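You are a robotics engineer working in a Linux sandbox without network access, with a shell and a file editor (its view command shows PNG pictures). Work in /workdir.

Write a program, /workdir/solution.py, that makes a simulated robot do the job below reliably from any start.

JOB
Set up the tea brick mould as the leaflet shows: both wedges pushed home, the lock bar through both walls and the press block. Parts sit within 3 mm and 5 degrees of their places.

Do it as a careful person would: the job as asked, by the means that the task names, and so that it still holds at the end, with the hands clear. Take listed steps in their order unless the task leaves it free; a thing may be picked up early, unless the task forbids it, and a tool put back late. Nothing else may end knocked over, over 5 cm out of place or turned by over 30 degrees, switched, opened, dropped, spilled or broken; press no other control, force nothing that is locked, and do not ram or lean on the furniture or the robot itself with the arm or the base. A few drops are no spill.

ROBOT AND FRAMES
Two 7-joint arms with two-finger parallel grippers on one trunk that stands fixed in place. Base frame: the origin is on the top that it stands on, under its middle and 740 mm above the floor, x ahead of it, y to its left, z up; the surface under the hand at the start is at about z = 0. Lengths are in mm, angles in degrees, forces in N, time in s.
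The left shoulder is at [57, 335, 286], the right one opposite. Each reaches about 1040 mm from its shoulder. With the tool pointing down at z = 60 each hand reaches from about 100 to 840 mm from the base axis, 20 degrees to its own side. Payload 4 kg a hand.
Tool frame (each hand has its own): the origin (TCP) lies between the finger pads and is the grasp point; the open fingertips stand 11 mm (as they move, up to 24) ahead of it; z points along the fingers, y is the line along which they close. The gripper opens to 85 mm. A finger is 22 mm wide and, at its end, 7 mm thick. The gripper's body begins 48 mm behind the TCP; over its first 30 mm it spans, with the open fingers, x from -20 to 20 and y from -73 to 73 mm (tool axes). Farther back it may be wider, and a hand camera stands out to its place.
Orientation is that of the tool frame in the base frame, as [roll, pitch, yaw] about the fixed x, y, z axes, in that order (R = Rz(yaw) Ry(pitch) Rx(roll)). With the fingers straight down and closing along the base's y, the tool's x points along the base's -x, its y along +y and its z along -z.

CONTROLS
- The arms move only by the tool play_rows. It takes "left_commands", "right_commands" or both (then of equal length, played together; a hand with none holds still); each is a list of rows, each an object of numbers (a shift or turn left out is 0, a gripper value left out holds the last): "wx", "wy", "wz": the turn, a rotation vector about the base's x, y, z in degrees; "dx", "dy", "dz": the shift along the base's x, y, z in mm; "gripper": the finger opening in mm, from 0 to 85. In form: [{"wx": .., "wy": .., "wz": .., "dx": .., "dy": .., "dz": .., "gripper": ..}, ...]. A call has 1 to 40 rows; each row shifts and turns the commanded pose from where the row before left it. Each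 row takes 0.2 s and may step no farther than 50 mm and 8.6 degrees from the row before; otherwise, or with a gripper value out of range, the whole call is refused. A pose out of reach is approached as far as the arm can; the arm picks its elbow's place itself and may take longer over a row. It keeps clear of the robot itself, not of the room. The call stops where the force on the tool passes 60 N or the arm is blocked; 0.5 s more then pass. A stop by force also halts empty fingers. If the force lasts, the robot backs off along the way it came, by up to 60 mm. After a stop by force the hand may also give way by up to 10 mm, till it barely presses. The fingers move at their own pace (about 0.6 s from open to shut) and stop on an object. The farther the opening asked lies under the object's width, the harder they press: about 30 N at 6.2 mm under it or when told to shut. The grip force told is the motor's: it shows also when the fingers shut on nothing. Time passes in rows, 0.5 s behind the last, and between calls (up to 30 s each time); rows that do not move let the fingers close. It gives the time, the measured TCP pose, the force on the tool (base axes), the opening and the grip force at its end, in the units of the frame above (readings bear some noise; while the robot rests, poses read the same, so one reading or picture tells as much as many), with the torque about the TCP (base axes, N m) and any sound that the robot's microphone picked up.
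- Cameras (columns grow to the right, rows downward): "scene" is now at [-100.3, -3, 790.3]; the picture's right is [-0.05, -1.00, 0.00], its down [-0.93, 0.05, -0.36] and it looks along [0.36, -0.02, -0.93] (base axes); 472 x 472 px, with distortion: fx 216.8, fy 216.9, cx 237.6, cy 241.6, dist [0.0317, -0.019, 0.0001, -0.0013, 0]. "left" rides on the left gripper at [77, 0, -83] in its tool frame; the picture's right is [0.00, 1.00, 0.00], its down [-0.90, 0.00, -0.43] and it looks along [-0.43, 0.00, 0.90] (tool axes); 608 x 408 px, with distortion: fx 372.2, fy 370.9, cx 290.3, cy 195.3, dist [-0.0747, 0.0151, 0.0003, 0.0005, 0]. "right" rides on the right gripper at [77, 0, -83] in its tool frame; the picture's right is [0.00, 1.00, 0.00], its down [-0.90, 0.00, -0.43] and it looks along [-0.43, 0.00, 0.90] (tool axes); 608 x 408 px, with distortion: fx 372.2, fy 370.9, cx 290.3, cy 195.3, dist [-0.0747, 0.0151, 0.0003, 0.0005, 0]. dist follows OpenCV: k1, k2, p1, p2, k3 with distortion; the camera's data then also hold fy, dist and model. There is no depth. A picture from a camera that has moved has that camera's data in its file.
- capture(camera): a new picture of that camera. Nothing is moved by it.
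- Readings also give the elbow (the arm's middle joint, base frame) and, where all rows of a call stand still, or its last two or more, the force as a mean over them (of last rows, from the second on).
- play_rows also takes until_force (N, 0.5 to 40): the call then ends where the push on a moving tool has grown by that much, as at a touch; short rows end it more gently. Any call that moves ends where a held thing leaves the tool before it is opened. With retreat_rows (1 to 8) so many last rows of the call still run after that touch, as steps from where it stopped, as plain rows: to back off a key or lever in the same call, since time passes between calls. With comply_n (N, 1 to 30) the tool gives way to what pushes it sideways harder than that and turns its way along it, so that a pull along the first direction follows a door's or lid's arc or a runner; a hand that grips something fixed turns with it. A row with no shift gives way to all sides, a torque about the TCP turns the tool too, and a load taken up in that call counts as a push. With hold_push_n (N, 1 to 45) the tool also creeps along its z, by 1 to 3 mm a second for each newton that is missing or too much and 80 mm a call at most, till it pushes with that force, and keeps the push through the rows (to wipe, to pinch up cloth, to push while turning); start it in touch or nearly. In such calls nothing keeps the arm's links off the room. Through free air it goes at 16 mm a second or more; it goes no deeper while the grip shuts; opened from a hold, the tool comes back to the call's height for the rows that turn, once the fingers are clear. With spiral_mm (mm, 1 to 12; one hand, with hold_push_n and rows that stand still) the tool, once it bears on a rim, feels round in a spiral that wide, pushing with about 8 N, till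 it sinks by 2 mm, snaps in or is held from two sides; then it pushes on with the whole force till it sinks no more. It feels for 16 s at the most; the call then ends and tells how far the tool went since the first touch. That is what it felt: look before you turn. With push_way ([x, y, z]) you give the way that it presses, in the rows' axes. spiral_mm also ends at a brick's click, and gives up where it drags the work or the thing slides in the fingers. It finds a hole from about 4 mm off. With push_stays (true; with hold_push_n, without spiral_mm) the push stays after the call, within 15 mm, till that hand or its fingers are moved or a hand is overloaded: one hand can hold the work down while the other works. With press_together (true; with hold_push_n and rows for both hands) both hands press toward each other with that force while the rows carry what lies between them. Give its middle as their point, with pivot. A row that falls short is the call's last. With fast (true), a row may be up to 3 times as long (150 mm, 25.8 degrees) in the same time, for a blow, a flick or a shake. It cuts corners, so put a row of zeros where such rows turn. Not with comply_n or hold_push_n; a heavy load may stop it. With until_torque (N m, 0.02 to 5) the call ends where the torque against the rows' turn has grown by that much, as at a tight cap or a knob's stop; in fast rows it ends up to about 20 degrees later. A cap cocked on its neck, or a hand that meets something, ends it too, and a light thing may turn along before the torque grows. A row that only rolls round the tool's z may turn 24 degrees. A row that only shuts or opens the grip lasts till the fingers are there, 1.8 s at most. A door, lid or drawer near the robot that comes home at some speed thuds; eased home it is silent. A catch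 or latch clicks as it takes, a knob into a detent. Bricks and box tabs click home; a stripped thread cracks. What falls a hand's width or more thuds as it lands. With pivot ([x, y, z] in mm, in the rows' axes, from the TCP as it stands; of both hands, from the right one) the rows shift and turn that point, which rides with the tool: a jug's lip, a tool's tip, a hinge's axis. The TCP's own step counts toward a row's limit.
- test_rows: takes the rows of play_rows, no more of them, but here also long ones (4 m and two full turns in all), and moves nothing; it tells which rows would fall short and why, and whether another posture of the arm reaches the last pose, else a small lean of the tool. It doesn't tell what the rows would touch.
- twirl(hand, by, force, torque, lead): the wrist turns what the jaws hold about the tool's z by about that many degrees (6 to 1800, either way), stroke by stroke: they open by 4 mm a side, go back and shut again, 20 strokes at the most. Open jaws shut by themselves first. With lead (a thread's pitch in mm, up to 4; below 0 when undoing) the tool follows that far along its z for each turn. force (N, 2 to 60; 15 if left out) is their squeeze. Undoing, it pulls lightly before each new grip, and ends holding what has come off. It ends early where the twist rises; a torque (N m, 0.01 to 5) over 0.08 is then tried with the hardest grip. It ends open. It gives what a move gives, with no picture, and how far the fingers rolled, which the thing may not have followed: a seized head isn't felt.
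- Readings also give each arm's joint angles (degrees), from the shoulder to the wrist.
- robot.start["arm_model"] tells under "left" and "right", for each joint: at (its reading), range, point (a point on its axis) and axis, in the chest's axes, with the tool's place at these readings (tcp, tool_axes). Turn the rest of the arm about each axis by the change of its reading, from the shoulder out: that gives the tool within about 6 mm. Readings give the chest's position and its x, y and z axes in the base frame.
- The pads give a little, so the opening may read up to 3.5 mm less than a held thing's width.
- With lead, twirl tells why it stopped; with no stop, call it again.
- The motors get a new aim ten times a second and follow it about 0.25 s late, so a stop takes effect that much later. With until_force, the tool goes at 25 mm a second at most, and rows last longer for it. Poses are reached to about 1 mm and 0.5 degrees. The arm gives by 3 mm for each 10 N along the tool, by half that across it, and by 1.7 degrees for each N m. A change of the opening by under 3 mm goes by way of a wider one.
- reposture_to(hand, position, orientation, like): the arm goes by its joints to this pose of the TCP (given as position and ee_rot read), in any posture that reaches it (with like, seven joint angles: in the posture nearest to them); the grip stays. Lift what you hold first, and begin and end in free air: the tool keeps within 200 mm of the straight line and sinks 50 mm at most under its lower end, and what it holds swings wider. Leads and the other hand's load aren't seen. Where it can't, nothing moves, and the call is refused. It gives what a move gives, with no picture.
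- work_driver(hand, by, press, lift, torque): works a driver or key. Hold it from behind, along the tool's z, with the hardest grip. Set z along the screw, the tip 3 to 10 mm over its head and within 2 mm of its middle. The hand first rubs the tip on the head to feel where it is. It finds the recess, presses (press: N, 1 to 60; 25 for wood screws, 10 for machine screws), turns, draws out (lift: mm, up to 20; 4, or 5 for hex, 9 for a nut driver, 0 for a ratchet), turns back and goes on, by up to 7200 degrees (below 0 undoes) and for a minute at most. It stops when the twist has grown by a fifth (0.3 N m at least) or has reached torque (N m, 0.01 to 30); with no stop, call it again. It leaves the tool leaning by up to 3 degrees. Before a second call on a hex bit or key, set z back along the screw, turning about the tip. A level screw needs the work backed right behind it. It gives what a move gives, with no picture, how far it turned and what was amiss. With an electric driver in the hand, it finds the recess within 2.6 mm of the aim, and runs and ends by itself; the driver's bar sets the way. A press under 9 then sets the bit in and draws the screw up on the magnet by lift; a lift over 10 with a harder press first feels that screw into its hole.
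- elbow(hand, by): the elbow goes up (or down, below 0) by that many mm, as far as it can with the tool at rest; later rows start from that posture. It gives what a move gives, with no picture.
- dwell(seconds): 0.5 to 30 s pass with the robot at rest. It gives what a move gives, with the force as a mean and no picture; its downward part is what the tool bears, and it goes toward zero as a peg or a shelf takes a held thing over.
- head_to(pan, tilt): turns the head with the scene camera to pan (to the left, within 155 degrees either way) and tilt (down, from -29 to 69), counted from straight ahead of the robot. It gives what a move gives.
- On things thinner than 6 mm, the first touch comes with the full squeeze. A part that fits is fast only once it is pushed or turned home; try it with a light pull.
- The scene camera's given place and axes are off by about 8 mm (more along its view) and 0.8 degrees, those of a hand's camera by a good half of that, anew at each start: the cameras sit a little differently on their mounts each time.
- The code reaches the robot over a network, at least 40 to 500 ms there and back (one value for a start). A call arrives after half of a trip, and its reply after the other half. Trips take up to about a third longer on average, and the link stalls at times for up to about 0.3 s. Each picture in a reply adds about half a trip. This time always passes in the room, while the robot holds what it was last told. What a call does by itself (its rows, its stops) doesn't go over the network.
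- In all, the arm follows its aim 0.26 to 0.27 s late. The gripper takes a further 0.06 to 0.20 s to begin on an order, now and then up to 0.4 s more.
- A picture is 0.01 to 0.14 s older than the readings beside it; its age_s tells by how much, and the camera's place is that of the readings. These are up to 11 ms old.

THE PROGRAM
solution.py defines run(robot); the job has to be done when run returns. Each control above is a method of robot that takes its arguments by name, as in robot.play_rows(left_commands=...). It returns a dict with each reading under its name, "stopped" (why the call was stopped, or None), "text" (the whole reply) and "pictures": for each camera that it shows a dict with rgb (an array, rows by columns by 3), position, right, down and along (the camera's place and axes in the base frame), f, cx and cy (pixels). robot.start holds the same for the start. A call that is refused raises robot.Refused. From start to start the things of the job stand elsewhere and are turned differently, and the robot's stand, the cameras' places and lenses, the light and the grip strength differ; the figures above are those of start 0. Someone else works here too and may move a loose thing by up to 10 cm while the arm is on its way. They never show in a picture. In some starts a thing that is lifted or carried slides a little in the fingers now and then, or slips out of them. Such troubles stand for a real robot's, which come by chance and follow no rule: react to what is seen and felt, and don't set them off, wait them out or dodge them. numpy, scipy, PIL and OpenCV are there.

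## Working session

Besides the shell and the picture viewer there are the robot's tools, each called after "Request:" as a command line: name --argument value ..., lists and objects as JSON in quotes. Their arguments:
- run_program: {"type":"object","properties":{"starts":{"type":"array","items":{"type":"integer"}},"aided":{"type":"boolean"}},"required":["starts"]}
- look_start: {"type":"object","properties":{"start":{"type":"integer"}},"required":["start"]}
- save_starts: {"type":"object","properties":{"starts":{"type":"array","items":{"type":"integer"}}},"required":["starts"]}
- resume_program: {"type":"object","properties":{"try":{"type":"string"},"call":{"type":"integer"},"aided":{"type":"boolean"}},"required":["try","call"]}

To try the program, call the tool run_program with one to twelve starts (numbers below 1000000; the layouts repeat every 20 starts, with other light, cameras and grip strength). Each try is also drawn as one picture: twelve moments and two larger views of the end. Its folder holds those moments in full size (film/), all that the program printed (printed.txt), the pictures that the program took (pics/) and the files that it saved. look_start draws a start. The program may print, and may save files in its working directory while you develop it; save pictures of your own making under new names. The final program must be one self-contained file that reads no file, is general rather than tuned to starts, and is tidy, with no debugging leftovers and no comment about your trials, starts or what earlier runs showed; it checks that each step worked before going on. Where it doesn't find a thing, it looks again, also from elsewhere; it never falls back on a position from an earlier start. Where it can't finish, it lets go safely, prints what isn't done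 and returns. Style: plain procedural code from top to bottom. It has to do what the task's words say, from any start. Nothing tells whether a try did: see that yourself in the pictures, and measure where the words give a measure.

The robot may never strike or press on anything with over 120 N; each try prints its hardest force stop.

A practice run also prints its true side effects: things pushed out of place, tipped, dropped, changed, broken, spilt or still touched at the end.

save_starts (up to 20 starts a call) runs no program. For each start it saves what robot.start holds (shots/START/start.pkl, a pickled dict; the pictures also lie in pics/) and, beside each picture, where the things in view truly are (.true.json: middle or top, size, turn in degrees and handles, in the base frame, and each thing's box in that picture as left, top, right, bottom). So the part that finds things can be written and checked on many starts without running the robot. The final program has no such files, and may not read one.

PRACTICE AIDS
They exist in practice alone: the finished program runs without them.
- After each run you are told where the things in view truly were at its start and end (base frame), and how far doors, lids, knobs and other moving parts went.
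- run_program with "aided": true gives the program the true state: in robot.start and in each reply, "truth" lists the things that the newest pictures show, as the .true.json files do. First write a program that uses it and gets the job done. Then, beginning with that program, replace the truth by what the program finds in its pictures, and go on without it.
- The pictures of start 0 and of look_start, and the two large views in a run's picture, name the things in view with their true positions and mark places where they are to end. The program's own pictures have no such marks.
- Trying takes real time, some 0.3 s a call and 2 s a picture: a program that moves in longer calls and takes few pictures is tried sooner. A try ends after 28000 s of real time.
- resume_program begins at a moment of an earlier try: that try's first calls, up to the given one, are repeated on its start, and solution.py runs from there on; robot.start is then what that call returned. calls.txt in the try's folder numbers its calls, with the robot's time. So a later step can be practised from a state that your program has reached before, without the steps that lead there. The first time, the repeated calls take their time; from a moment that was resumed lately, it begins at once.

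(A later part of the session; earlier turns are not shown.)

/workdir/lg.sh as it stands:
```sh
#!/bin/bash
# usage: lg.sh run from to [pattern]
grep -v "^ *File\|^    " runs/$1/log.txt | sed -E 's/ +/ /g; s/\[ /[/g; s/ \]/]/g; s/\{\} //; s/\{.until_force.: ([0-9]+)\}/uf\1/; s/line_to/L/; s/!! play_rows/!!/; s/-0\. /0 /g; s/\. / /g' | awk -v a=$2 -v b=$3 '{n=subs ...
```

Request:
run_program --starts '[120,121,122,123,124,125,126,127,128,129]' --aided true

```text
start 120: the program ran to its end; ended at 1863 s after 501 calls; force stops 0; side effects: none; picture: runs/032_start120/film.png
truly, at the start (base frame, mm): iron mould bed middle [194.0, 90.0, 19.0], turned 112.0 degrees; brass pattern plate middle [262.0, 268.0, 6.0], turned 53.0 degrees; long mould wall middle [364.0, 216.0, 36.0], turned -86.0 degrees; short mould wall middle [455.0, 310.0, 18.0], turned -59.0 degrees; dark wedge middle [410.0, 252.0, 19.0], turned 59.0 degrees; long mould wall middle [329.0, -112.0, 36.0], turned -96.0 degrees; short mould wall middle [386.0, -220.0, 18.0], turned 173.0 degrees; dark wedge middle [86.0, -236.0, 19.0], turned -134.0 degrees; press block middle [147.0, -75.0, 31.0], turned -179.0 degrees; steel lock bar middle [350.0, 43.0, 5.0], turned -158.0 degrees; brick mould leaflet middle [544.0, 60.0, 133.0], turned -90.0 degrees
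truly, at the end (base frame, mm): iron mould bed middle [194.0, 90.0, 19.0], turned 112.0 degrees; brass pattern plate middle [396.0, -110.0, 6.0], turned 90.0 degrees; long mould wall middle [364.0, 216.0, 36.0], turned -86.0 degrees; short mould wall middle [455.0, 310.0, 18.0], turned -59.0 degrees; dark wedge middle [410.0, 252.0, 19.0], turned 59.0 degrees; long mould wall middle [329.0, -112.0, 36.0], turned -96.0 degrees; short mould wall middle [386.0, -220.0, 18.0], turned 173.0 degrees; dark wedge middle [86.0, -236.0, 19.0], turned -134.0 degrees; press block middle [147.0, -75.0, 31.0], turned -179.0 degrees; steel lock bar middle [350.0, 43.0, 5.0], turned -158.0 degrees; leaf basket middle [310.0, -780.0, 27.0], turned -90.0 degrees; glass flask middle [245.0, -650.0, 60.0], turned -90.0 degrees; tea flask leaflet middle [489.0, -650.0, 133.0], turned -90.0 degrees; bamboo flask cap middle [325.0, -535.0, 17.0], turned -90.0 degrees; grip sleeve middle [205.0, -515.0, 28.0], turned -90.0 degrees
Setback: the plate slipped out of the fingers
Setback: the plate slipped out of the fingers
Setback: the plate lay where no grip brings it to its seat
Setback: the plate lay where no grip brings it to its seat
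Setback: the plate lay where no grip brings it to its seat
Setback: the plate lay where no grip brings it to its seat
Setback: the plate lay where no grip brings it to its seat
Not done: plate, long wall, long wall, short wall, short wall, wedge, wedge, press block, lock bar

start 121: the program ran to its end; ended at 749 s after 265 calls; force stops 0; side effects: none; picture: runs/032_start121/film.png
truly, at the start (base frame, mm): iron mould bed middle [311.0, 29.0, 19.0], turned -93.0 degrees; brass pattern plate middle [136.0, 92.0, 6.0], turned -2.0 degrees; long mould wall middle [419.0, 245.0, 36.0], turned -91.0 degrees; short mould wall middle [178.0, 307.0, 18.0], turned 63.0 degrees; dark wedge middle [200.0, 209.0, 19.0], turned -137.0 degrees; long mould wall middle [358.0, -226.0, 36.0], turned -90.0 degrees; short mould wall middle [289.0, -139.0, 18.0], turned 110.0 degrees; dark wedge middle [196.0, -103.0, 19.0], turned -26.0 degrees; press block middle [138.0, -200.0, 31.0], turned 16.0 degrees; steel lock bar middle [429.0, 8.0, 5.0], turned 3.0 degrees; brick mould leaflet middle [555.0, -46.0, 133.0], turned -92.0 degrees; flask collar middle [350.0, -485.0, 15.0], turned -90.0 degrees
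truly, at the end (base frame, mm): iron mould bed middle [311.0, 29.0, 19.0], turned -93.0 degrees; long mould wall middle [276.0, 30.0, 46.0], turned 87.0 degrees; short mould wall middle [309.0, -20.0, 36.0], turned -93.0 degrees; dark wedge middle [260.0, 30.0, 37.0], turned 87.0 degrees; long mould wall middle [345.0, 27.0, 46.0], turned -93.0 degrees; short mould wall middle [313.0, 76.0, 36.0], turned -93.0 degrees; press block middle [311.0, 29.0, 71.0], turned 88.0 degrees; steel lock bar middle [309.0, 29.0, 66.0], turned 87.0 degrees; glass flask middle [295.0, -700.0, 60.0], turned -90.0 degrees; tea tin middle [290.0, 790.0, 34.0], turned 90.0 degrees; leaf basket middle [360.0, -830.0, 27.0], turned -90.0 degrees; tea flask leaflet middle [539.0, -700.0, 133.0], turned -90.0 degrees; grip sleeve middle [255.0, -565.0, 28.0], turned -90.0 degrees; bamboo flask cap middle [375.0, -585.0, 17.0], turned -90.0 degrees
The mould is set up.

start 122: the program ran to its end; ended at 713 s after 263 calls; force stops 0; side effects: none; picture: runs/032_start122/film.png
truly, at the start (base frame, mm): iron mould bed middle [330.0, -111.0, 19.0], turned 107.0 degrees; brass pattern plate middle [138.0, 71.0, 6.0], turned -93.0 degrees; long mould wall middle [357.0, 72.0, 36.0], turned -72.0 degrees; short mould wall middle [433.0, 133.0, 18.0], turned -74.0 degrees; dark wedge middle [280.0, 30.0, 19.0], turned 127.0 degrees; long mould wall middle [410.0, -328.0, 36.0], turned -91.0 degrees; short mould wall middle [267.0, -444.0, 18.0], turned 132.0 degrees; dark wedge middle [204.0, -328.0, 19.0], turned 54.0 degrees; press block middle [56.0, -174.0, 31.0], turned 31.0 degrees; steel lock bar middle [452.0, -18.0, 5.0], turned -4.0 degrees; brick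 mould leaflet middle [598.0, -72.0, 133.0], turned -88.0 degrees; flask collar middle [350.0, -585.0, 15.0], turned -90.0 degrees; bamboo flask cap middle [375.0, -685.0, 17.0], turned -90.0 degrees; tea flask leaflet middle [539.0, -800.0, 133.0], turned -90.0 degrees
truly, at the end (base frame, mm): iron mould bed middle [330.0, -112.0, 19.0], turned 107.0 degrees; long mould wall middle [364.0, -102.0, 46.0], turned -73.0 degrees; short mould wall middle [316.0, -66.0, 36.0], turned 107.0 degrees; dark wedge middle [282.0, -126.0, 37.0], turned 107.0 degrees; long mould wall middle [297.0, -122.0, 46.0], turned 107.0 degrees; short mould wall middle [344.0, -158.0, 36.0], turned 107.0 degrees; dark wedge middle [379.0, -97.0, 37.0], turned -73.0 degrees; press block middle [330.0, -112.0, 71.0], turned -73.0 degrees; steel lock bar middle [331.0, -111.0, 66.0], turned -73.0 degrees; tea tin lid middle [290.0, 690.0, 81.0], turned 90.0 degrees; glass flask middle [295.0, -800.0, 60.0], turned -90.0 degrees; tea tin middle [290.0, 690.0, 34.0], turned 90.0 degrees; grip sleeve middle [255.0, -665.0, 28.0], turned -90.0 degrees; bamboo flask cap middle [375.0, -685.0, 17.0], turned -90.0 degrees; tea flask leaflet middle [539.0, -800.0, 133.0], turned -90.0 degrees; flask collar middle [350.0, -585.0, 15.0], turned -90.0 degrees
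The mould is set up.

start 123: the program ran to its end; ended at 1013 s after 382 calls; force stops 0; side effects: none; picture: runs/032_start123/film.png
truly, at the start (base frame, mm): iron mould bed middle [214.0, 427.0, 19.0], turned -76.0 degrees; brass pattern plate middle [132.0, 651.0, 6.0], turned 40.0 degrees; long mould wall middle [350.0, 635.0, 36.0], turned -98.0 degrees; short mould wall middle [422.0, 507.0, 18.0], turned -110.0 degrees; dark wedge middle [274.0, 605.0, 19.0], turned 167.0 degrees; long mould wall middle [283.0, 189.0, 36.0], turned -62.0 degrees; short mould wall middle [163.0, 560.0, 18.0], turned 71.0 degrees; dark wedge middle [430.0, 445.0, 19.0], turned -177.0 degrees; press block middle [127.0, 139.0, 31.0], turned -33.0 degrees; steel lock bar middle [352.0, 423.0, 5.0], turned 12.0 degrees; flask collar middle [350.0, -85.0, 15.0], turned -90.0 degrees; bamboo flask cap middle [375.0, -185.0, 17.0], turned -90.0 degrees; grip sleeve middle [255.0, -165.0, 28.0], turned -90.0 degrees; tea flask leaflet middle [539.0, -300.0, 133.0], turned -90.0 degrees; glass flask middle [295.0, -300.0, 60.0], turned -90.0 degrees
truly, at the end (base frame, mm): iron mould bed middle [214.0, 427.0, 19.0], turned -76.0 degrees; long mould wall middle [181.0, 419.0, 46.0], turned 104.0 degrees; long mould wall middle [247.0, 435.0, 46.0], turned -77.0 degrees; short mould wall middle [225.0, 380.0, 36.0], turned 103.0 degrees; dark wedge middle [263.0, 439.0, 37.0], turned -77.0 degrees; press block middle [214.0, 428.0, 71.0], turned -76.0 degrees; steel lock bar middle [213.0, 428.0, 66.0], turned 104.0 degrees
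Setback: the bed is not where it was
The mould is set up.

start 124: the program ran to its end; ended at 734 s after 287 calls; force stops 0; side effects: none; picture: runs/032_start124/film.png
truly, at the start (base frame, mm): iron mould bed middle [271.0, 19.0, 19.0], turned 179.0 degrees; brass pattern plate middle [101.0, 115.0, 6.0], turned -120.0 degrees; long mould wall middle [382.0, 208.0, 36.0], turned -97.0 degrees; short mould wall middle [315.0, 275.0, 18.0], turned -129.0 degrees; dark wedge middle [429.0, 38.0, 19.0], turned 99.0 degrees; long mould wall middle [371.0, -163.0, 36.0], turned -113.0 degrees; short mould wall middle [95.0, -19.0, 18.0], turned 161.0 degrees; dark wedge middle [285.0, -144.0, 19.0], turned 146.0 degrees; press block middle [194.0, -261.0, 31.0], turned -82.0 degrees; steel lock bar middle [475.0, -251.0, 5.0], turned 159.0 degrees; brick mould leaflet middle [580.0, 55.0, 133.0], turned -83.0 degrees; flask collar middle [350.0, -485.0, 15.0], turned -90.0 degrees; bamboo flask cap middle [375.0, -585.0, 17.0], turned -90.0 degrees
truly, at the end (base frame, mm): iron mould bed middle [271.0, 19.0, 19.0], turned 179.0 degrees; long mould wall middle [272.0, 54.0, 46.0], turned -1.0 degrees; short mould wall middle [223.0, 21.0, 36.0], turned -1.0 degrees; dark wedge middle [270.0, -31.0, 37.0], turned 179.0 degrees; long mould wall middle [270.0, -15.0, 46.0], turned 179.0 degrees; short mould wall middle [320.0, 18.0, 36.0], turned 179.0 degrees; dark wedge middle [271.0, 70.0, 37.0], turned -1.0 degrees; press block middle [271.0, 20.0, 71.0], turned 179.0 degrees; steel lock bar middle [271.0, 19.0, 66.0], turned -2.0 degrees; glass flask middle [295.0, -700.0, 60.0], turned -90.0 degrees; tea tin middle [290.0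, 790.0, 34.0], turned 90.0 degrees; leaf basket middle [360.0, -830.0, 27.0], turned -90.0 degrees; tea flask leaflet middle [539.0, -700.0, 133.0], turned -90.0 degrees; grip sleeve middle [255.0, -565.0, 28.0], turned -90.0 degrees; bamboo flask cap middle [375.0, -585.0, 17.0], turned -90.0 degrees
The mould is set up.

start 125: the program ran to its end; ended at 773 s after 274 calls; force stops 0; side effects: none; picture: runs/032_start125/film.png
truly, at the start (base frame, mm): iron mould bed middle [314.0, -122.0, 19.0], turned -89.0 degrees; brass pattern plate middle [278.0, 144.0, 6.0], turned -149.0 degrees; long mould wall middle [453.0, 68.0, 36.0], turned -95.0 degrees; short mould wall middle [330.0, 42.0, 18.0], turned -55.0 degrees; dark wedge middle [125.0, -12.0, 19.0], turned 66.0 degrees; long mould wall middle [432.0, -323.0, 36.0], turned -66.0 degrees; short mould wall middle [179.0, -210.0, 18.0], turned -47.0 degrees; dark wedge middle [217.0, -6.0, 19.0], turned -161.0 degrees; press block middle [297.0, -370.0, 31.0], turned -152.0 degrees; steel lock bar middle [431.0, -106.0, 5.0], turned -15.0 degrees; flask collar middle [350.0, -585.0, 15.0], turned -90.0 degrees; brick mould leaflet middle [598.0, -107.0, 133.0], turned -90.0 degrees; bamboo flask cap middle [375.0, -685.0, 17.0], turned -90.0 degrees; tea flask leaflet middle [539.0, -800.0, 133.0], turned -90.0 degrees; glass flask middle [295.0, -800.0, 60.0], turned -90.0 degrees
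truly, at the end (base frame, mm): iron mould bed middle [314.0, -122.0, 19.0], turned -89.0 degrees; long mould wall middle [348.0, -122.0, 46.0], turned -89.0 degrees; short mould wall middle [314.0, -171.0, 36.0], turned 91.0 degrees; long mould wall middle [279.0, -123.0, 46.0], turned 91.0 degrees; short mould wall middle [313.0, -74.0, 36.0], turned 91.0 degrees; dark wedge middle [263.0, -123.0, 37.0], turned 91.0 degrees; press block middle [313.0, -122.0, 71.0], turned -89.0 degrees; steel lock bar middle [313.0, -122.0, 66.0], turned 91.0 degrees; tea tin lid middle [290.0, 690.0, 81.0], turned 90.0 degrees; glass flask middle [295.0, -800.0, 60.0], turned -90.0 degrees; tea tin middle [290.0, 690.0, 34.0], turned 90.0 degrees; grip sleeve middle [255.0, -665.0, 28.0], turned -90.0 degrees; bamboo flask cap middle [375.0, -685.0, 17.0], turned -90.0 degrees; tea flask leaflet middle [539.0, -800.0, 133.0], turned -90.0 degrees; flask collar middle [350.0, -585.0, 15.0], turned -90.0 degrees; leaf dish middle [70.0, 780.0, -2.0], turned 90.0 degrees
The mould is set up.

start 126: the program ran to its end; ended at 735 s after 291 calls; force stops 0; side effects: none; picture: runs/032_start126/film.png
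truly, at the start (base frame, mm): iron mould bed middle [253.0, -97.0, 19.0], turned 9.0 degrees; brass pattern plate middle [228.0, 81.0, 6.0], turned 166.0 degrees; long mould wall middle [408.0, 163.0, 36.0], turned -64.0 degrees; short mould wall middle [212.0, 240.0, 18.0], turned 97.0 degrees; dark wedge middle [325.0, 229.0, 19.0], turned -89.0 degrees; long mould wall middle [415.0, -238.0, 36.0], turned -121.0 degrees; short mould wall middle [324.0, -359.0, 18.0], turned 91.0 degrees; dark wedge middle [96.0, -236.0, 19.0], turned -172.0 degrees; press block middle [290.0, -289.0, 31.0], turned 7.0 degrees; steel lock bar middle [416.0, -82.0, 5.0], turned 166.0 degrees; brick mould leaflet middle [595.0, 45.0, 133.0], turned -91.0 degrees; flask collar middle [350.0, -535.0, 15.0], turned -90.0 degrees; bamboo flask cap middle [375.0, -635.0, 17.0], turned -90.0 degrees
truly, at the end (base frame, mm): iron mould bed middle [253.0, -97.0, 19.0], turned 9.0 degrees; long mould wall middle [258.0, -131.0, 46.0], turned -171.0 degrees; short mould wall middle [300.0, -90.0, 36.0], turned 9.0 degrees; dark wedge middle [245.0, -47.0, 37.0], turned 9.0 degrees; long mould wall middle [247.0, -63.0, 46.0], turned 9.0 degrees; short mould wall middle [205.0, -105.0, 36.0], turned -171.0 degrees; dark wedge middle [261.0, -147.0, 37.0], turned -172.0 degrees; press block middle [253.0, -96.0, 71.0], turned -171.0 degrees; steel lock bar middle [252.0, -98.0, 66.0], turned 9.0 degrees; tea tin lid middle [290.0, 740.0, 81.0], turned 90.0 degrees; glass flask middle [295.0, -750.0, 60.0], turned -90.0 degrees; tea tin middle [290.0, 740.0, 34.0], turned 90.0 degrees; tea flask leaflet middle [539.0, -750.0, 133.0], turned -90.0 degrees; leaf basket middle [360.0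, -880.0, 27.0], turned -90.0 degrees; grip sleeve middle [255.0, -615.0, 28.0], turned -90.0 degrees; bamboo flask cap middle [375.0, -635.0, 17.0], turned -90.0 degrees
The mould is set up.

start 127: the program ran to its end; ended at 766 s after 288 calls; force stops 0; side effects: none; picture: runs/032_start127/film.png
truly, at the start (base frame, mm): iron mould bed middle [266.0, 76.0, 19.0], turned -94.0 degrees; brass pattern plate middle [15.0, 127.0, 6.0], turned 134.0 degrees; long mould wall middle [284.0, 272.0, 36.0], turned -65.0 degrees; short mould wall middle [347.0, 215.0, 18.0], turned 3.0 degrees; dark wedge middle [142.0, 32.0, 19.0], turned -32.0 degrees; long mould wall middle [274.0, -127.0, 36.0], turned -84.0 degrees; short mould wall middle [382.0, -79.0, 18.0], turned 171.0 degrees; dark wedge middle [188.0, -159.0, 19.0], turned -156.0 degrees; press block middle [84.0, -211.0, 31.0], turned -98.0 degrees; steel lock bar middle [377.0, 65.0, 5.0], turned -175.0 degrees; brick mould leaflet middle [544.0, 60.0, 133.0], turned -90.0 degrees
truly, at the end (base frame, mm): iron mould bed middle [266.0, 76.0, 19.0], turned -94.0 degrees; long mould wall middle [231.0, 79.0, 46.0], turned 86.0 degrees; short mould wall middle [268.0, 124.0, 36.0], turned -94.0 degrees; dark wedge middle [215.0, 79.0, 37.0], turned 86.0 degrees; long mould wall middle [300.0, 73.0, 46.0], turned -94.0 degrees; short mould wall middle [261.0, 28.0, 36.0], turned 86.0 degrees; dark wedge middle [316.0, 73.0, 37.0], turned -94.0 degrees; press block middle [265.0, 75.0, 71.0], turned 86.0 degrees; steel lock bar middle [266.0, 76.0, 66.0], turned 86.0 degrees; leaf basket middle [310.0, -780.0, 27.0], turned -90.0 degrees; glass flask middle [245.0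, -650.0, 60.0], turned -90.0 degrees; tea flask leaflet middle [489.0, -650.0, 133.0], turned -90.0 degrees; bamboo flask cap middle [325.0, -535.0, 17.0], turned -90.0 degrees; grip sleeve middle [205.0, -515.0, 28.0], turned -90.0 degrees
The mould is set up.

start 128: the program ran to its end; ended at 703 s after 282 calls; force stops 0; side effects: none; picture: runs/032_start128/film.png
truly, at the start (base frame, mm): iron mould bed middle [199.0, -42.0, 19.0], turned -19.0 degrees; brass pattern plate middle [197.0, 184.0, 6.0], turned -138.0 degrees; long mould wall middle [362.0, 133.0, 36.0], turned -61.0 degrees; short mould wall middle [289.0, 262.0, 18.0], turned 106.0 degrees; dark wedge middle [385.0, -37.0, 19.0], turned -7.0 degrees; long mould wall middle [366.0, -154.0, 36.0], turned -103.0 degrees; short mould wall middle [396.0, -260.0, 18.0], turned 82.0 degrees; dark wedge middle [171.0, -316.0, 19.0], turned 38.0 degrees; press block middle [256.0, -228.0, 31.0], turned -78.0 degrees; steel lock bar middle [519.0, 172.0, 5.0], turned -164.0 degrees; brick mould leaflet middle [568.0, -145.0, 133.0], turned -97.0 degrees; flask collar middle [350.0, -535.0, 15.0], turned -90.0 degrees; bamboo flask cap middle [375.0, -635.0, 17.0], turned -90.0 degrees; grip sleeve middle [255.0, -615.0, 28.0], turned -90.0 degrees
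truly, at the end (base frame, mm): iron mould bed middle [199.0, -42.0, 19.0], turned -19.0 degrees; long mould wall middle [210.0, -9.0, 46.0], turned -19.0 degrees; short mould wall middle [153.0, -26.0, 36.0], turned -20.0 degrees; dark wedge middle [182.0, -89.0, 37.0], turned 160.0 degrees; long mould wall middle [187.0, -74.0, 46.0], turned 161.0 degrees; short mould wall middle [244.0, -58.0, 36.0], turned -20.0 degrees; dark wedge middle [216.0, 6.0, 37.0], turned -19.0 degrees; press block middle [198.0, -42.0, 71.0], turned -19.0 degrees; steel lock bar middle [199.0, -41.0, 66.0], turned 160.0 degrees; tea tin lid middle [290.0, 740.0, 81.0], turned 90.0 degrees; glass flask middle [295.0, -750.0, 60.0], turned -90.0 degrees; tea tin middle [290.0, 740.0, 34.0], turned 90.0 degrees; tea flask leaflet middle [539.0, -750.0, 133.0], turned -90.0 degrees; leaf basket middle [360.0, -880.0, 27.0], turned -90.0 degrees; grip sleeve middle [255.0, -615.0, 28.0], turned -90.0 degrees; bamboo flask cap middle [375.0, -635.0, 17.0], turned -90.0 degrees
The mould is set up.

start 129: the program ran to its end; ended at 678 s after 270 calls; force stops 0; side effects: none; picture: runs/032_start129/film.png
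truly, at the start (base frame, mm): iron mould bed middle [330.0, 9.0, 19.0], turned -174.0 degrees; brass pattern plate middle [295.0, 237.0, 6.0], turned 56.0 degrees; long mould wall middle [412.0, 198.0, 36.0], turned -80.0 degrees; short mould wall middle [187.0, 159.0, 18.0], turned -155.0 degrees; dark wedge middle [356.0, 333.0, 19.0], turned 62.0 degrees; long mould wall middle [394.0, -160.0, 36.0], turned -76.0 degrees; short mould wall middle [414.0, -295.0, 18.0], turned 119.0 degrees; dark wedge middle [233.0, -260.0, 19.0], turned 19.0 degrees; press block middle [153.0, 30.0, 31.0], turned 56.0 degrees; steel lock bar middle [293.0, -162.0, 5.0], turned -71.0 degrees; brick mould leaflet middle [575.0, 37.0, 133.0], turned -85.0 degrees
truly, at the end (base frame, mm): iron mould bed middle [330.0, 9.0, 19.0], turned -174.0 degrees; long mould wall middle [326.0, 44.0, 46.0], turned 6.0 degrees; short mould wall middle [378.0, 13.0, 36.0], turned -174.0 degrees; dark wedge middle [335.0, -41.0, 37.0], turned -174.0 degrees; long mould wall middle [333.0, -25.0, 46.0], turned -174.0 degrees; short mould wall middle [282.0, 4.0, 36.0], turned -174.0 degrees; dark wedge middle [325.0, 59.0, 37.0], turned 6.0 degrees; press block middle [330.0, 8.0, 71.0], turned 6.0 degrees; steel lock bar middle [330.0, 8.0, 66.0], turned 6.0 degrees; glass flask middle [295.0, -700.0, 60.0], turned -90.0 degrees; tea tin middle [290.0, 790.0, 34.0], turned 90.0 degrees; leaf basket middle [360.0, -830.0, 27.0], turned -90.0 degrees; tea flask leaflet middle [539.0, -700.0, 133.0], turned -90.0 degrees; grip sleeve middle [255.0, -565.0, 28.0], turned -90.0 degrees; bamboo flask cap middle [375.0, -585.0, 17.0], turned -90.0 degrees
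The mould is set up.
```

```bash
cd /workdir; W=230 ./lg.sh 032_start120 0 999 "next_carry|SETBACK|find_anyhow|push_clear|set_fingers|check_load|!!|pick|carry" | head -90; grep -n "^      " runs/032_start120/log.txt | grep plate
```

```text
[31 104s] next_carry ==== plate right grip [0 0 24.8 180 0 0.] roll 0 op 68 cost 0.3 seat 0
[34 131s] set_fingers 68.4 -> 68.0 grip 0.0 F [-0.1, -0.1, -0.9]
[42 150s] set_fingers 0.0 -> 53.1 grip 39.4 F [0.6, -0.4, 0.7]
[43 153s] pick True
[45 155s] !! reposture_to stopped (right hand): the held thing left the tool; the commanded pose is now the measured one [0.5, 0.2, -0.2] ['stopped (right hand): the held thing left the tool; the commanded pose is now the measured
[45 160s] travel SETBACK the plate slipped out of the fingers
[45 160s] carry SETBACK the plate slipped out of the fingers
[46 161s] set_fingers 7.0 -> 8.2 grip 0.0 F [-0.3, -0.9, 0.2]
[56 194s] set_fingers 85.0 -> 85.2 grip 0.1 F [0.1, 0.0, -0.2]
[103 369s] next_carry ==== plate right grip [20 0 24.8 180 0.1 180.] roll 0 op 68 cost 1.9 stage [470 -325 -0.2 0 0 60.]
[106 392s] set_fingers 68.4 -> 68.4 grip 0.0 F [-0.4, -0.2, 0.7]
[114 412s] set_fingers 0.0 -> 52.5 grip 39.8 F [-0.2, 0.8, 0.3]
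[115 415s] pick True
[121 437s] check_load 0.75 in_hand [19.6 0 27.2 -180 3.6 -179.9]
[123 441s] !! touch [0.6, 0.0, -2.6] []
[124 445s] set_fingers 59.4 -> 59.6 grip 0.1 F [-0.6, 0.0, -0.6]
[125 449s] carry False
[125 449s] next_carry ==== plate right grip [0 0 24.8 180 0 180.] roll 0 op 68 cost 0.3 seat 0
[126 451s] set_fingers 68.4 -> 68.3 grip 0.0 F [0.1, 0.3, 0.7]
[132 462s] set_fingers 0.0 -> 52.9 grip 40.0 F [0.4, -0.3, 2.8]
[133 465s] pick True
[135 468s] !! reposture_to None [-1.1, 0.1, 0.2] ['heard: thud']
[136 470s] !! reposture_to stopped (right hand): the held thing left the tool; the commanded pose is now the measured one [0.2, -0.2, 0.0] ['stopped (right hand): the held thing left the tool; the commanded pose is now the measure
[136 471s] travel SETBACK the plate slipped out of the fingers
[136 471s] carry SETBACK the plate slipped out of the fingers
[137 473s] set_fingers 7.0 -> 8.1 grip 0.0 F [0.6, 0.0, -0.9]
[147 505s] set_fingers 85.0 -> 85.3 grip 0.1 F [0.1, 0.5, -0.9]
[198 694s] next_carry ==== NO PLAN plate[384.9 -110.6 0.1 0.1 -0.2 86.3]
[202 738s] set_fingers 7.0 -> 6.6 grip 0.0 F [-0.2, -0.1, -0.1]
[207 749s] set_fingers 0.0 -> 0.1 grip 29.3 F [0.1, -0.5, 0.1]
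[213 764s] push_clear done
[214 765s] set_fingers 7.1 -> 8.2 grip 0.1 F [-0.3, -0.2, 0.0]
[225 798s] set_fingers 85.0 -> 85.2 grip 0.0 F [0.1, 0.6, -0.3]
[277 983s] next_carry ==== NO PLAN plate[381.4 -107.2 0.2 0.1 0.2 -95.7]
[278 1016s] set_fingers 7.0 -> 5.9 grip 0.0 F [-1.2, 0.2, 0.2]
[281 1022s] set_fingers 0.0 -> 0.0 grip 30.9 F [0.9, 1.1, -0.2]
[287 1037s] push_clear done
[288 1039s] set_fingers 7.0 -> 7.7 grip 0.0 F [0.0, 0.6, 0.3]
[291 1047s] set_fingers 85.0 -> 85.3 grip 0.1 F [0.4, 0.2, 0.2]
[348 1247s] next_carry ==== NO PLAN plate[379.1 -116.5 0.3 -0.2 -0.1 -95.6]
[348 1247s] push_clear done
[349 1278s] set_fingers 92.3 -> 85.3 grip 0.1 F [-0.2, 0.2, 0.1]
[404 1478s] next_carry ==== NO PLAN plate[379.1 -116.4 0.1 -0.5 0.1 -95.5]
[408 1522s] set_fingers 7.0 -> 7.2 grip 0.0 F [0.2, 1.5, 0.0]
[412 1532s] set_fingers 0.0 -> 0.0 grip 31.6 F [0.2, 0.6, -0.7]
[417 1547s] push_clear done
[418 1549s] set_fingers 7.0 -> 7.9 grip 0.1 F [0.0, -0.2, 0.4]
[428 1580s] set_fingers 85.0 -> 85.4 grip 0.1 F [-0.5, -0.3, -0.6]
[479 1765s] next_carry ==== NO PLAN plate[396.1 -102.1 0.2 -0.1 -0.1 90.4]
[483 1812s] set_fingers 7.0 -> 6.6 grip 0.1 F [-0.1, 0.4, 0.0]
[489 1828s] set_fingers 0.0 -> 0.0 grip 32.7 F [0.3, -0.1, -0.1]
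[495 1844s] push_clear done
[496 1845s] set_fingers 7.0 -> 7.9 grip 0.1 F [-0.3, -0.1, 0.1]
25:      plate [261.8 267.8  -0.2   0.   -0.   52.7] 0.88
93:      plate [228.7 166.7  18.    0.1   0.1  28.3] 0.82
177:      plate [ 384.9 -110.6    0.1    0.1   -0.2   86.3] 0.85
241:      plate [ 381.4 -107.2    0.2    0.1    0.2  -95.7] 0.90
298:      plate [ 379.1 -116.5    0.3   -0.2   -0.1  -95.6] 0.87
344:      plate [ 379.1 -116.4    0.1   -0.5    0.1  -95.5] 0.85
402:      plate [ 396.1 -102.1    0.2   -0.1   -0.1   90.4] 0.86
```

View /workdir/runs/032_start120/film.png

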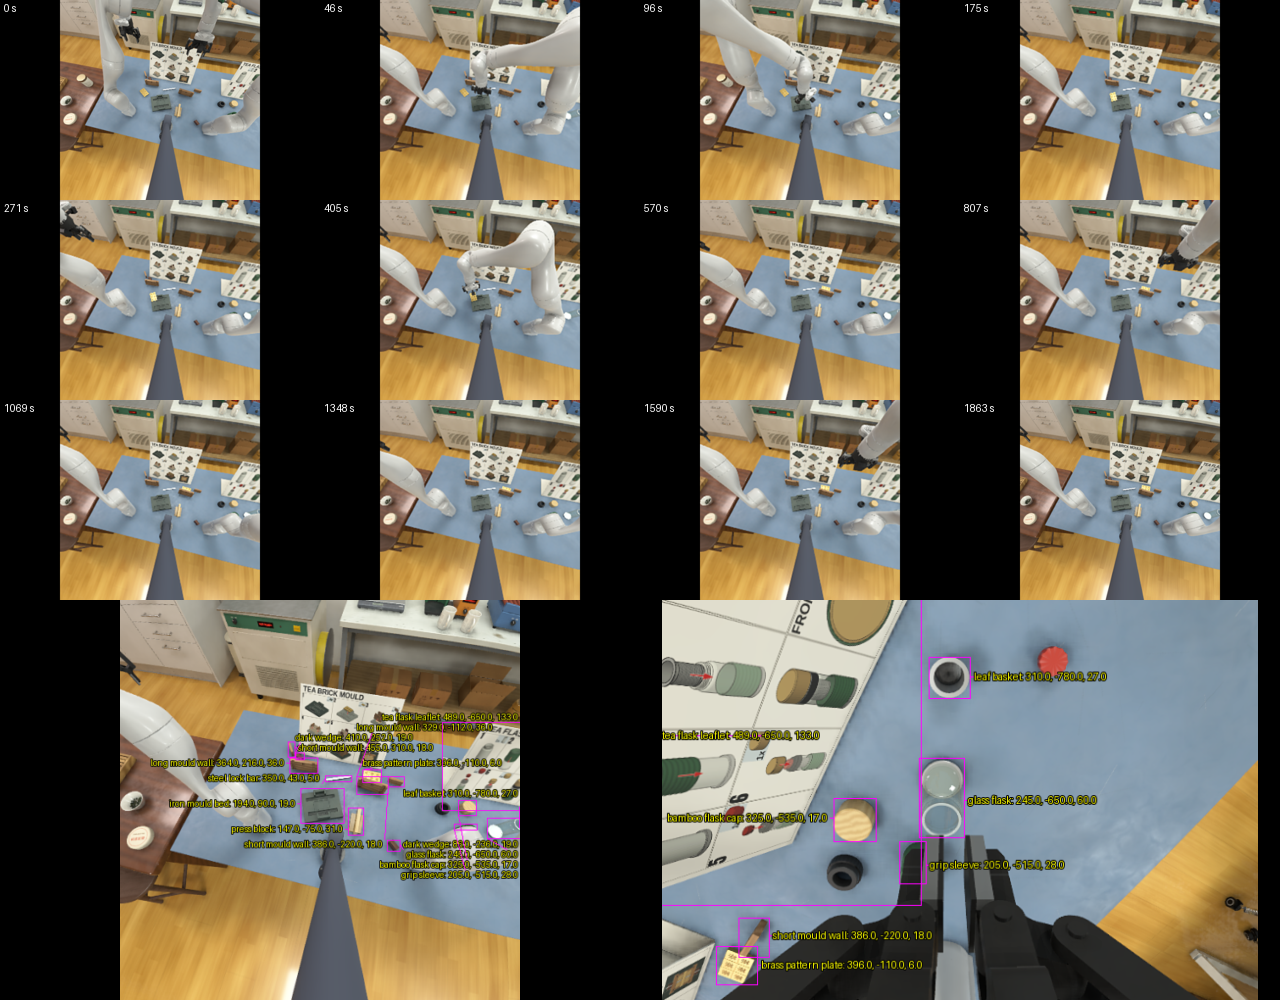

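```bash
cd /workdir && W=250 ./lg.sh 032_start120 196 214; W=250 ./lg.sh 032_start120 277 288;  W=250 ./lg.sh 032_start120 404 418; W=250 ./lg.sh 032_start120 479 496; cat dev/show.py; ls runs/032_start120/pics | grep png | sed -n 50,80p | tr '\n' ' '
```

```text
[197 694s] travel left [349.1 -124.8 136.6 180 0 150.] dq 3
[198 694s] look_again 
[198 694s] next_carry ==== NO PLAN plate[384.9 -110.6 0.1 0.1 -0.2 86.3]
[199 726s] L () err [1.6 0.3 0 0 0 0.] F [-0.8, -0.4, 0.5] op 85.1
[201 736s] travel left [300 760 380 180 0 60.] dq 1
[202 738s] set_fingers 7.0 -> 6.6 grip 0.0 F [-0.2, -0.1, -0.1]
[205 744s] L () err [0.4 -1.1 -0.3 0 0 -0.1] F [0.1, -0.3, 0.5] op 6.6
[206 747s] L () err [0.1 -0.6 1.2 0 0 -0.1] F [1.1, 0.5, -0.3] op 6.6
[206 747s] travel right [459.8 -217.6 87.5 180 40 -55.] dq 0
[207 749s] set_fingers 0.0 -> 0.1 grip 29.3 F [0.1, -0.5, 0.1]
[208 751s] L (5,) uf6 err [0.1 0.2 -0.2 0 0 -0.1] F [0.4, 0.4, 1.6] op 0.1
[209 754s] L (5,) uf6 err [0.2 0.4 -0.7 0 0 -0.1] F [0.3, 0.1, 0.5] op 0.1
[210 755s] L (5,) uf6 err [0.5 0.4 0.2 -0.1 -0.1 0.4] F [0.4, -0.4, 0.0] op 0.1
[211 758s] L (3,) uf7 err [0 0.9 0.6 0 -0.1 -0.2] F [0.8, 0.1, 0.6] op 0.1
[212 760s] L (3,) uf7 err [0.3 0.4 -0.2 0 0 0.] F [-0.3, 1.3, -0.8] op 0.1
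[213 764s] L (5,) uf12 err [0 -0.3 -0.2 0 0 0.] F [0.1, -0.5, -0.4] op 0.1
[213 764s] push_clear done
[214 765s] set_fingers 7.1 -> 8.2 grip 0.1 F [-0.3, -0.2, 0.0]
[277 983s] look_again 
[277 983s] next_carry ==== NO PLAN plate[381.4 -107.2 0.2 0.1 0.2 -95.7]
[278 1016s] set_fingers 7.0 -> 5.9 grip 0.0 F [-1.2, 0.2, 0.2]
[280 1021s] travel left [402.9 15.1 87.7 180 -40 -100.] dq 3
[281 1022s] set_fingers 0.0 -> 0.0 grip 30.9 F [0.9, 1.1, -0.2]
[282 1024s] L (5,) uf6 err [0.1 0.4 0.4 0.1 -0.2 -0.] F [-0.1, -0.7, 0.1] op 0.0
[283 1028s] L (5,) uf6 err [-0.4 0.2 0.8 0.1 -0.2 -0.1] F [0.1, 0.2, 0.5] op 0.0
[284 1029s] L (5,) uf6 err [-0.8 0.5 0.7 0.1 -0.2 -0.1] F [-0.6, 0.0, 1.0] op 0.0
[285 1032s] L (3,) uf7 err [-0.9 -0.8 0.1 -0.1 0.2 -0.1] F [-0.4, 1.6, -0.1] op 0.0
[286 1033s] L (3,) uf7 err [0.8 -0.2 0.2 0 0 0.] F [0.1, -0.7, 0.1] op 0.0
[287 1037s] L (5,) uf12 err [-0.5 -0.2 -0.4 0 0 0.] F [-0.8, -0.1, 0.3] op 0.0
[287 1037s] push_clear done
[288 1039s] set_fingers 7.0 -> 7.7 grip 0.0 F [0.0, 0.6, 0.3]
[404 1478s] look_again 
[404 1478s] next_carry ==== NO PLAN plate[379.1 -116.4 0.1 -0.5 0.1 -95.5]
[405 1510s] L () err [0.5 0.1 -1.1 0 0 0.] F [-0.1, 0.1, -0.4] op 85.3
[407 1520s] travel left [300 760 380 180 0 60.] dq 0
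[408 1522s] set_fingers 7.0 -> 7.2 grip 0.0 F [0.2, 1.5, 0.0]
[411 1531s] L () err [2 -0.5 -0.7 -0.1 0.1 0.] F [-1.1, 0.4, -0.4] op 7.2
[411 1531s] travel right [382.4 -120.2 115.4 180 0 130.] dq 1
[412 1532s] set_fingers 0.0 -> 0.0 grip 31.6 F [0.2, 0.6, -0.7]
[413 1534s] L (5,) uf6 err [-1.1 -0.2 0.1 -0.1 0.1 0.] F [0.7, 0.6, 0.1] op 0.0
[414 1538s] L (5,) uf6 err [-1.2 0.6 0.8 -0.1 0.1 0.] F [0.6, 0.1, 1.2] op 0.0
[415 1539s] L (5,) uf6 err [-0.9 -0.4 0.8 -0.1 0.1 0.] F [0.2, -0.7, 0.2] op 0.0
[417 1547s] L (5,) uf12 err [-0.6 0.5 -2 0.1 0 0.1] F [0.4, -0.6, -0.5] op 0.0
[417 1547s] push_clear done
[418 1549s] set_fingers 7.0 -> 7.9 grip 0.1 F [0.0, -0.2, 0.4]
[479 1765s] look_again 
[479 1765s] next_carry ==== NO PLAN plate[396.1 -102.1 0.2 -0.1 -0.1 90.4]
[480 1798s] L () err [-0.3 -0.1 -0.7 0 0 0.] F [-0.4, -0.2, -0.5] op 85.3
[482 1806s] travel left [300 760 380 180 0 60.] dq 0
[483 1812s] set_fingers 7.0 -> 6.6 grip 0.1 F [-0.1, 0.4, 0.0]
[484 1814s] L () err [1 0.4 0.7 -0.1 0 0.1] F [-0.4, 0.7, -0.7] op 6.6
[487 1824s] L () err [-0.2 0.9 0.9 0.1 0.1 0.] F [-0.2, 0.5, 0.7] op 6.6
[488 1827s] L () err [0.3 0.3 0.8 0.1 0.1 0.] F [0.0, -0.4, -0.2] op 6.6
[488 1827s] travel right [406.9 21.8 87.7 -180 -40 -95.] dq 4
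[489 1828s] set_fingers 0.0 -> 0.0 grip 32.7 F [0.3, -0.1, -0.1]
[490 1830s] L (5,) uf6 err [0.1 0.1 0.5 0.1 0.1 0.] F [-0.4, -0.3, 0.4] op 0.0
[491 1834s] L (5,) uf6 err [-0.9 -1.6 -0.4 0.1 0.1 0.] F [0.0, -0.2, 0.7] op 0.0
[492 1835s] L (5,) uf6 err [-0.5 -0.1 -1.4 0.1 0.1 0.] F [-0.2, 0.0, 0.0] op 0.0
[493 1838s] L (3,) uf7 err [1 -0.4 1.1 0.1 0.1 0.] F [-0.3, 1.6, 2.5] op 0.0
[494 1840s] L (3,) uf7 err [0.4 -0.6 -0.6 0 0 0.] F [0.0, -1.0, -0.1] op 0.0
[495 1844s] L (5,) uf12 err [-0.1 0.2 0.5 0 0 0.] F [-0.1, 0.7, -0.4] op 0.0
[495 1844s] push_clear done
[496 1845s] set_fingers 7.0 -> 7.9 grip 0.1 F [-0.3, -0.1, 0.1]
exec(open('/workdir/dev/data.py').read())
# usage: show.py run n n n ... ; env K scale, O=0 no overlay
import os
D=pickle.load(open(f'runs/{sys.argv[1]}/views.pkl','rb'))
V={v['n']:v for v in D['views']}
ims=[]; k=float(os.environ.get('K',1))
for n in map(int,sys.argv[2:]):
    v=V[min(V,key=lambda m:abs(m-n))]
    STATE['mount']=dict(v.get('mount') or D['state']['mount'])
    if v['pic']['rgb'].ndim<3: v['pic']['rgb']=cv2.imdecode(v['pic']['rgb'],1)
    view=make_view(v['pic'],v['hand'],v['tool'],v['opening'])
    view['image']=255*(v['pic']['rgb']/255.)**float(os.environ.get('G',0.8))
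    im=np.ascontiguousarray(draw(view,v.get('things',[]) if os.environ.get('O','1')=='1' else [],k=k))
    cv2.putText(im,str(v['n']),(5,20),0,0.6,(0,255,255),2); ims.append(im)
c=int(os.environ.get('C',2))
while len(ims)%c: ims.append(ims[0]*0)
cv2.imwrite('/tmp/a.png',np.vstack([np.hstack(ims[i:i+c]) for i in range(0,len(ims),c)]))
199_right.png 202_right.png 204_left.png 206_left.png 208_left.png 212_right.png 214_right.png 216_right.png 219_right.png 223_right.png 226_right.png 234_left.png 237_left.png 239_left.png 264_left.png 266_left.png 270_right.png 273_right.png 276_left.png 278_left.png 280_left.png 283_right.png 285_right.png 287_right.png 289_left.png 291_left.png 293_left.png 297_right.png 299_right.png 301_right.png 304_right.png 
```

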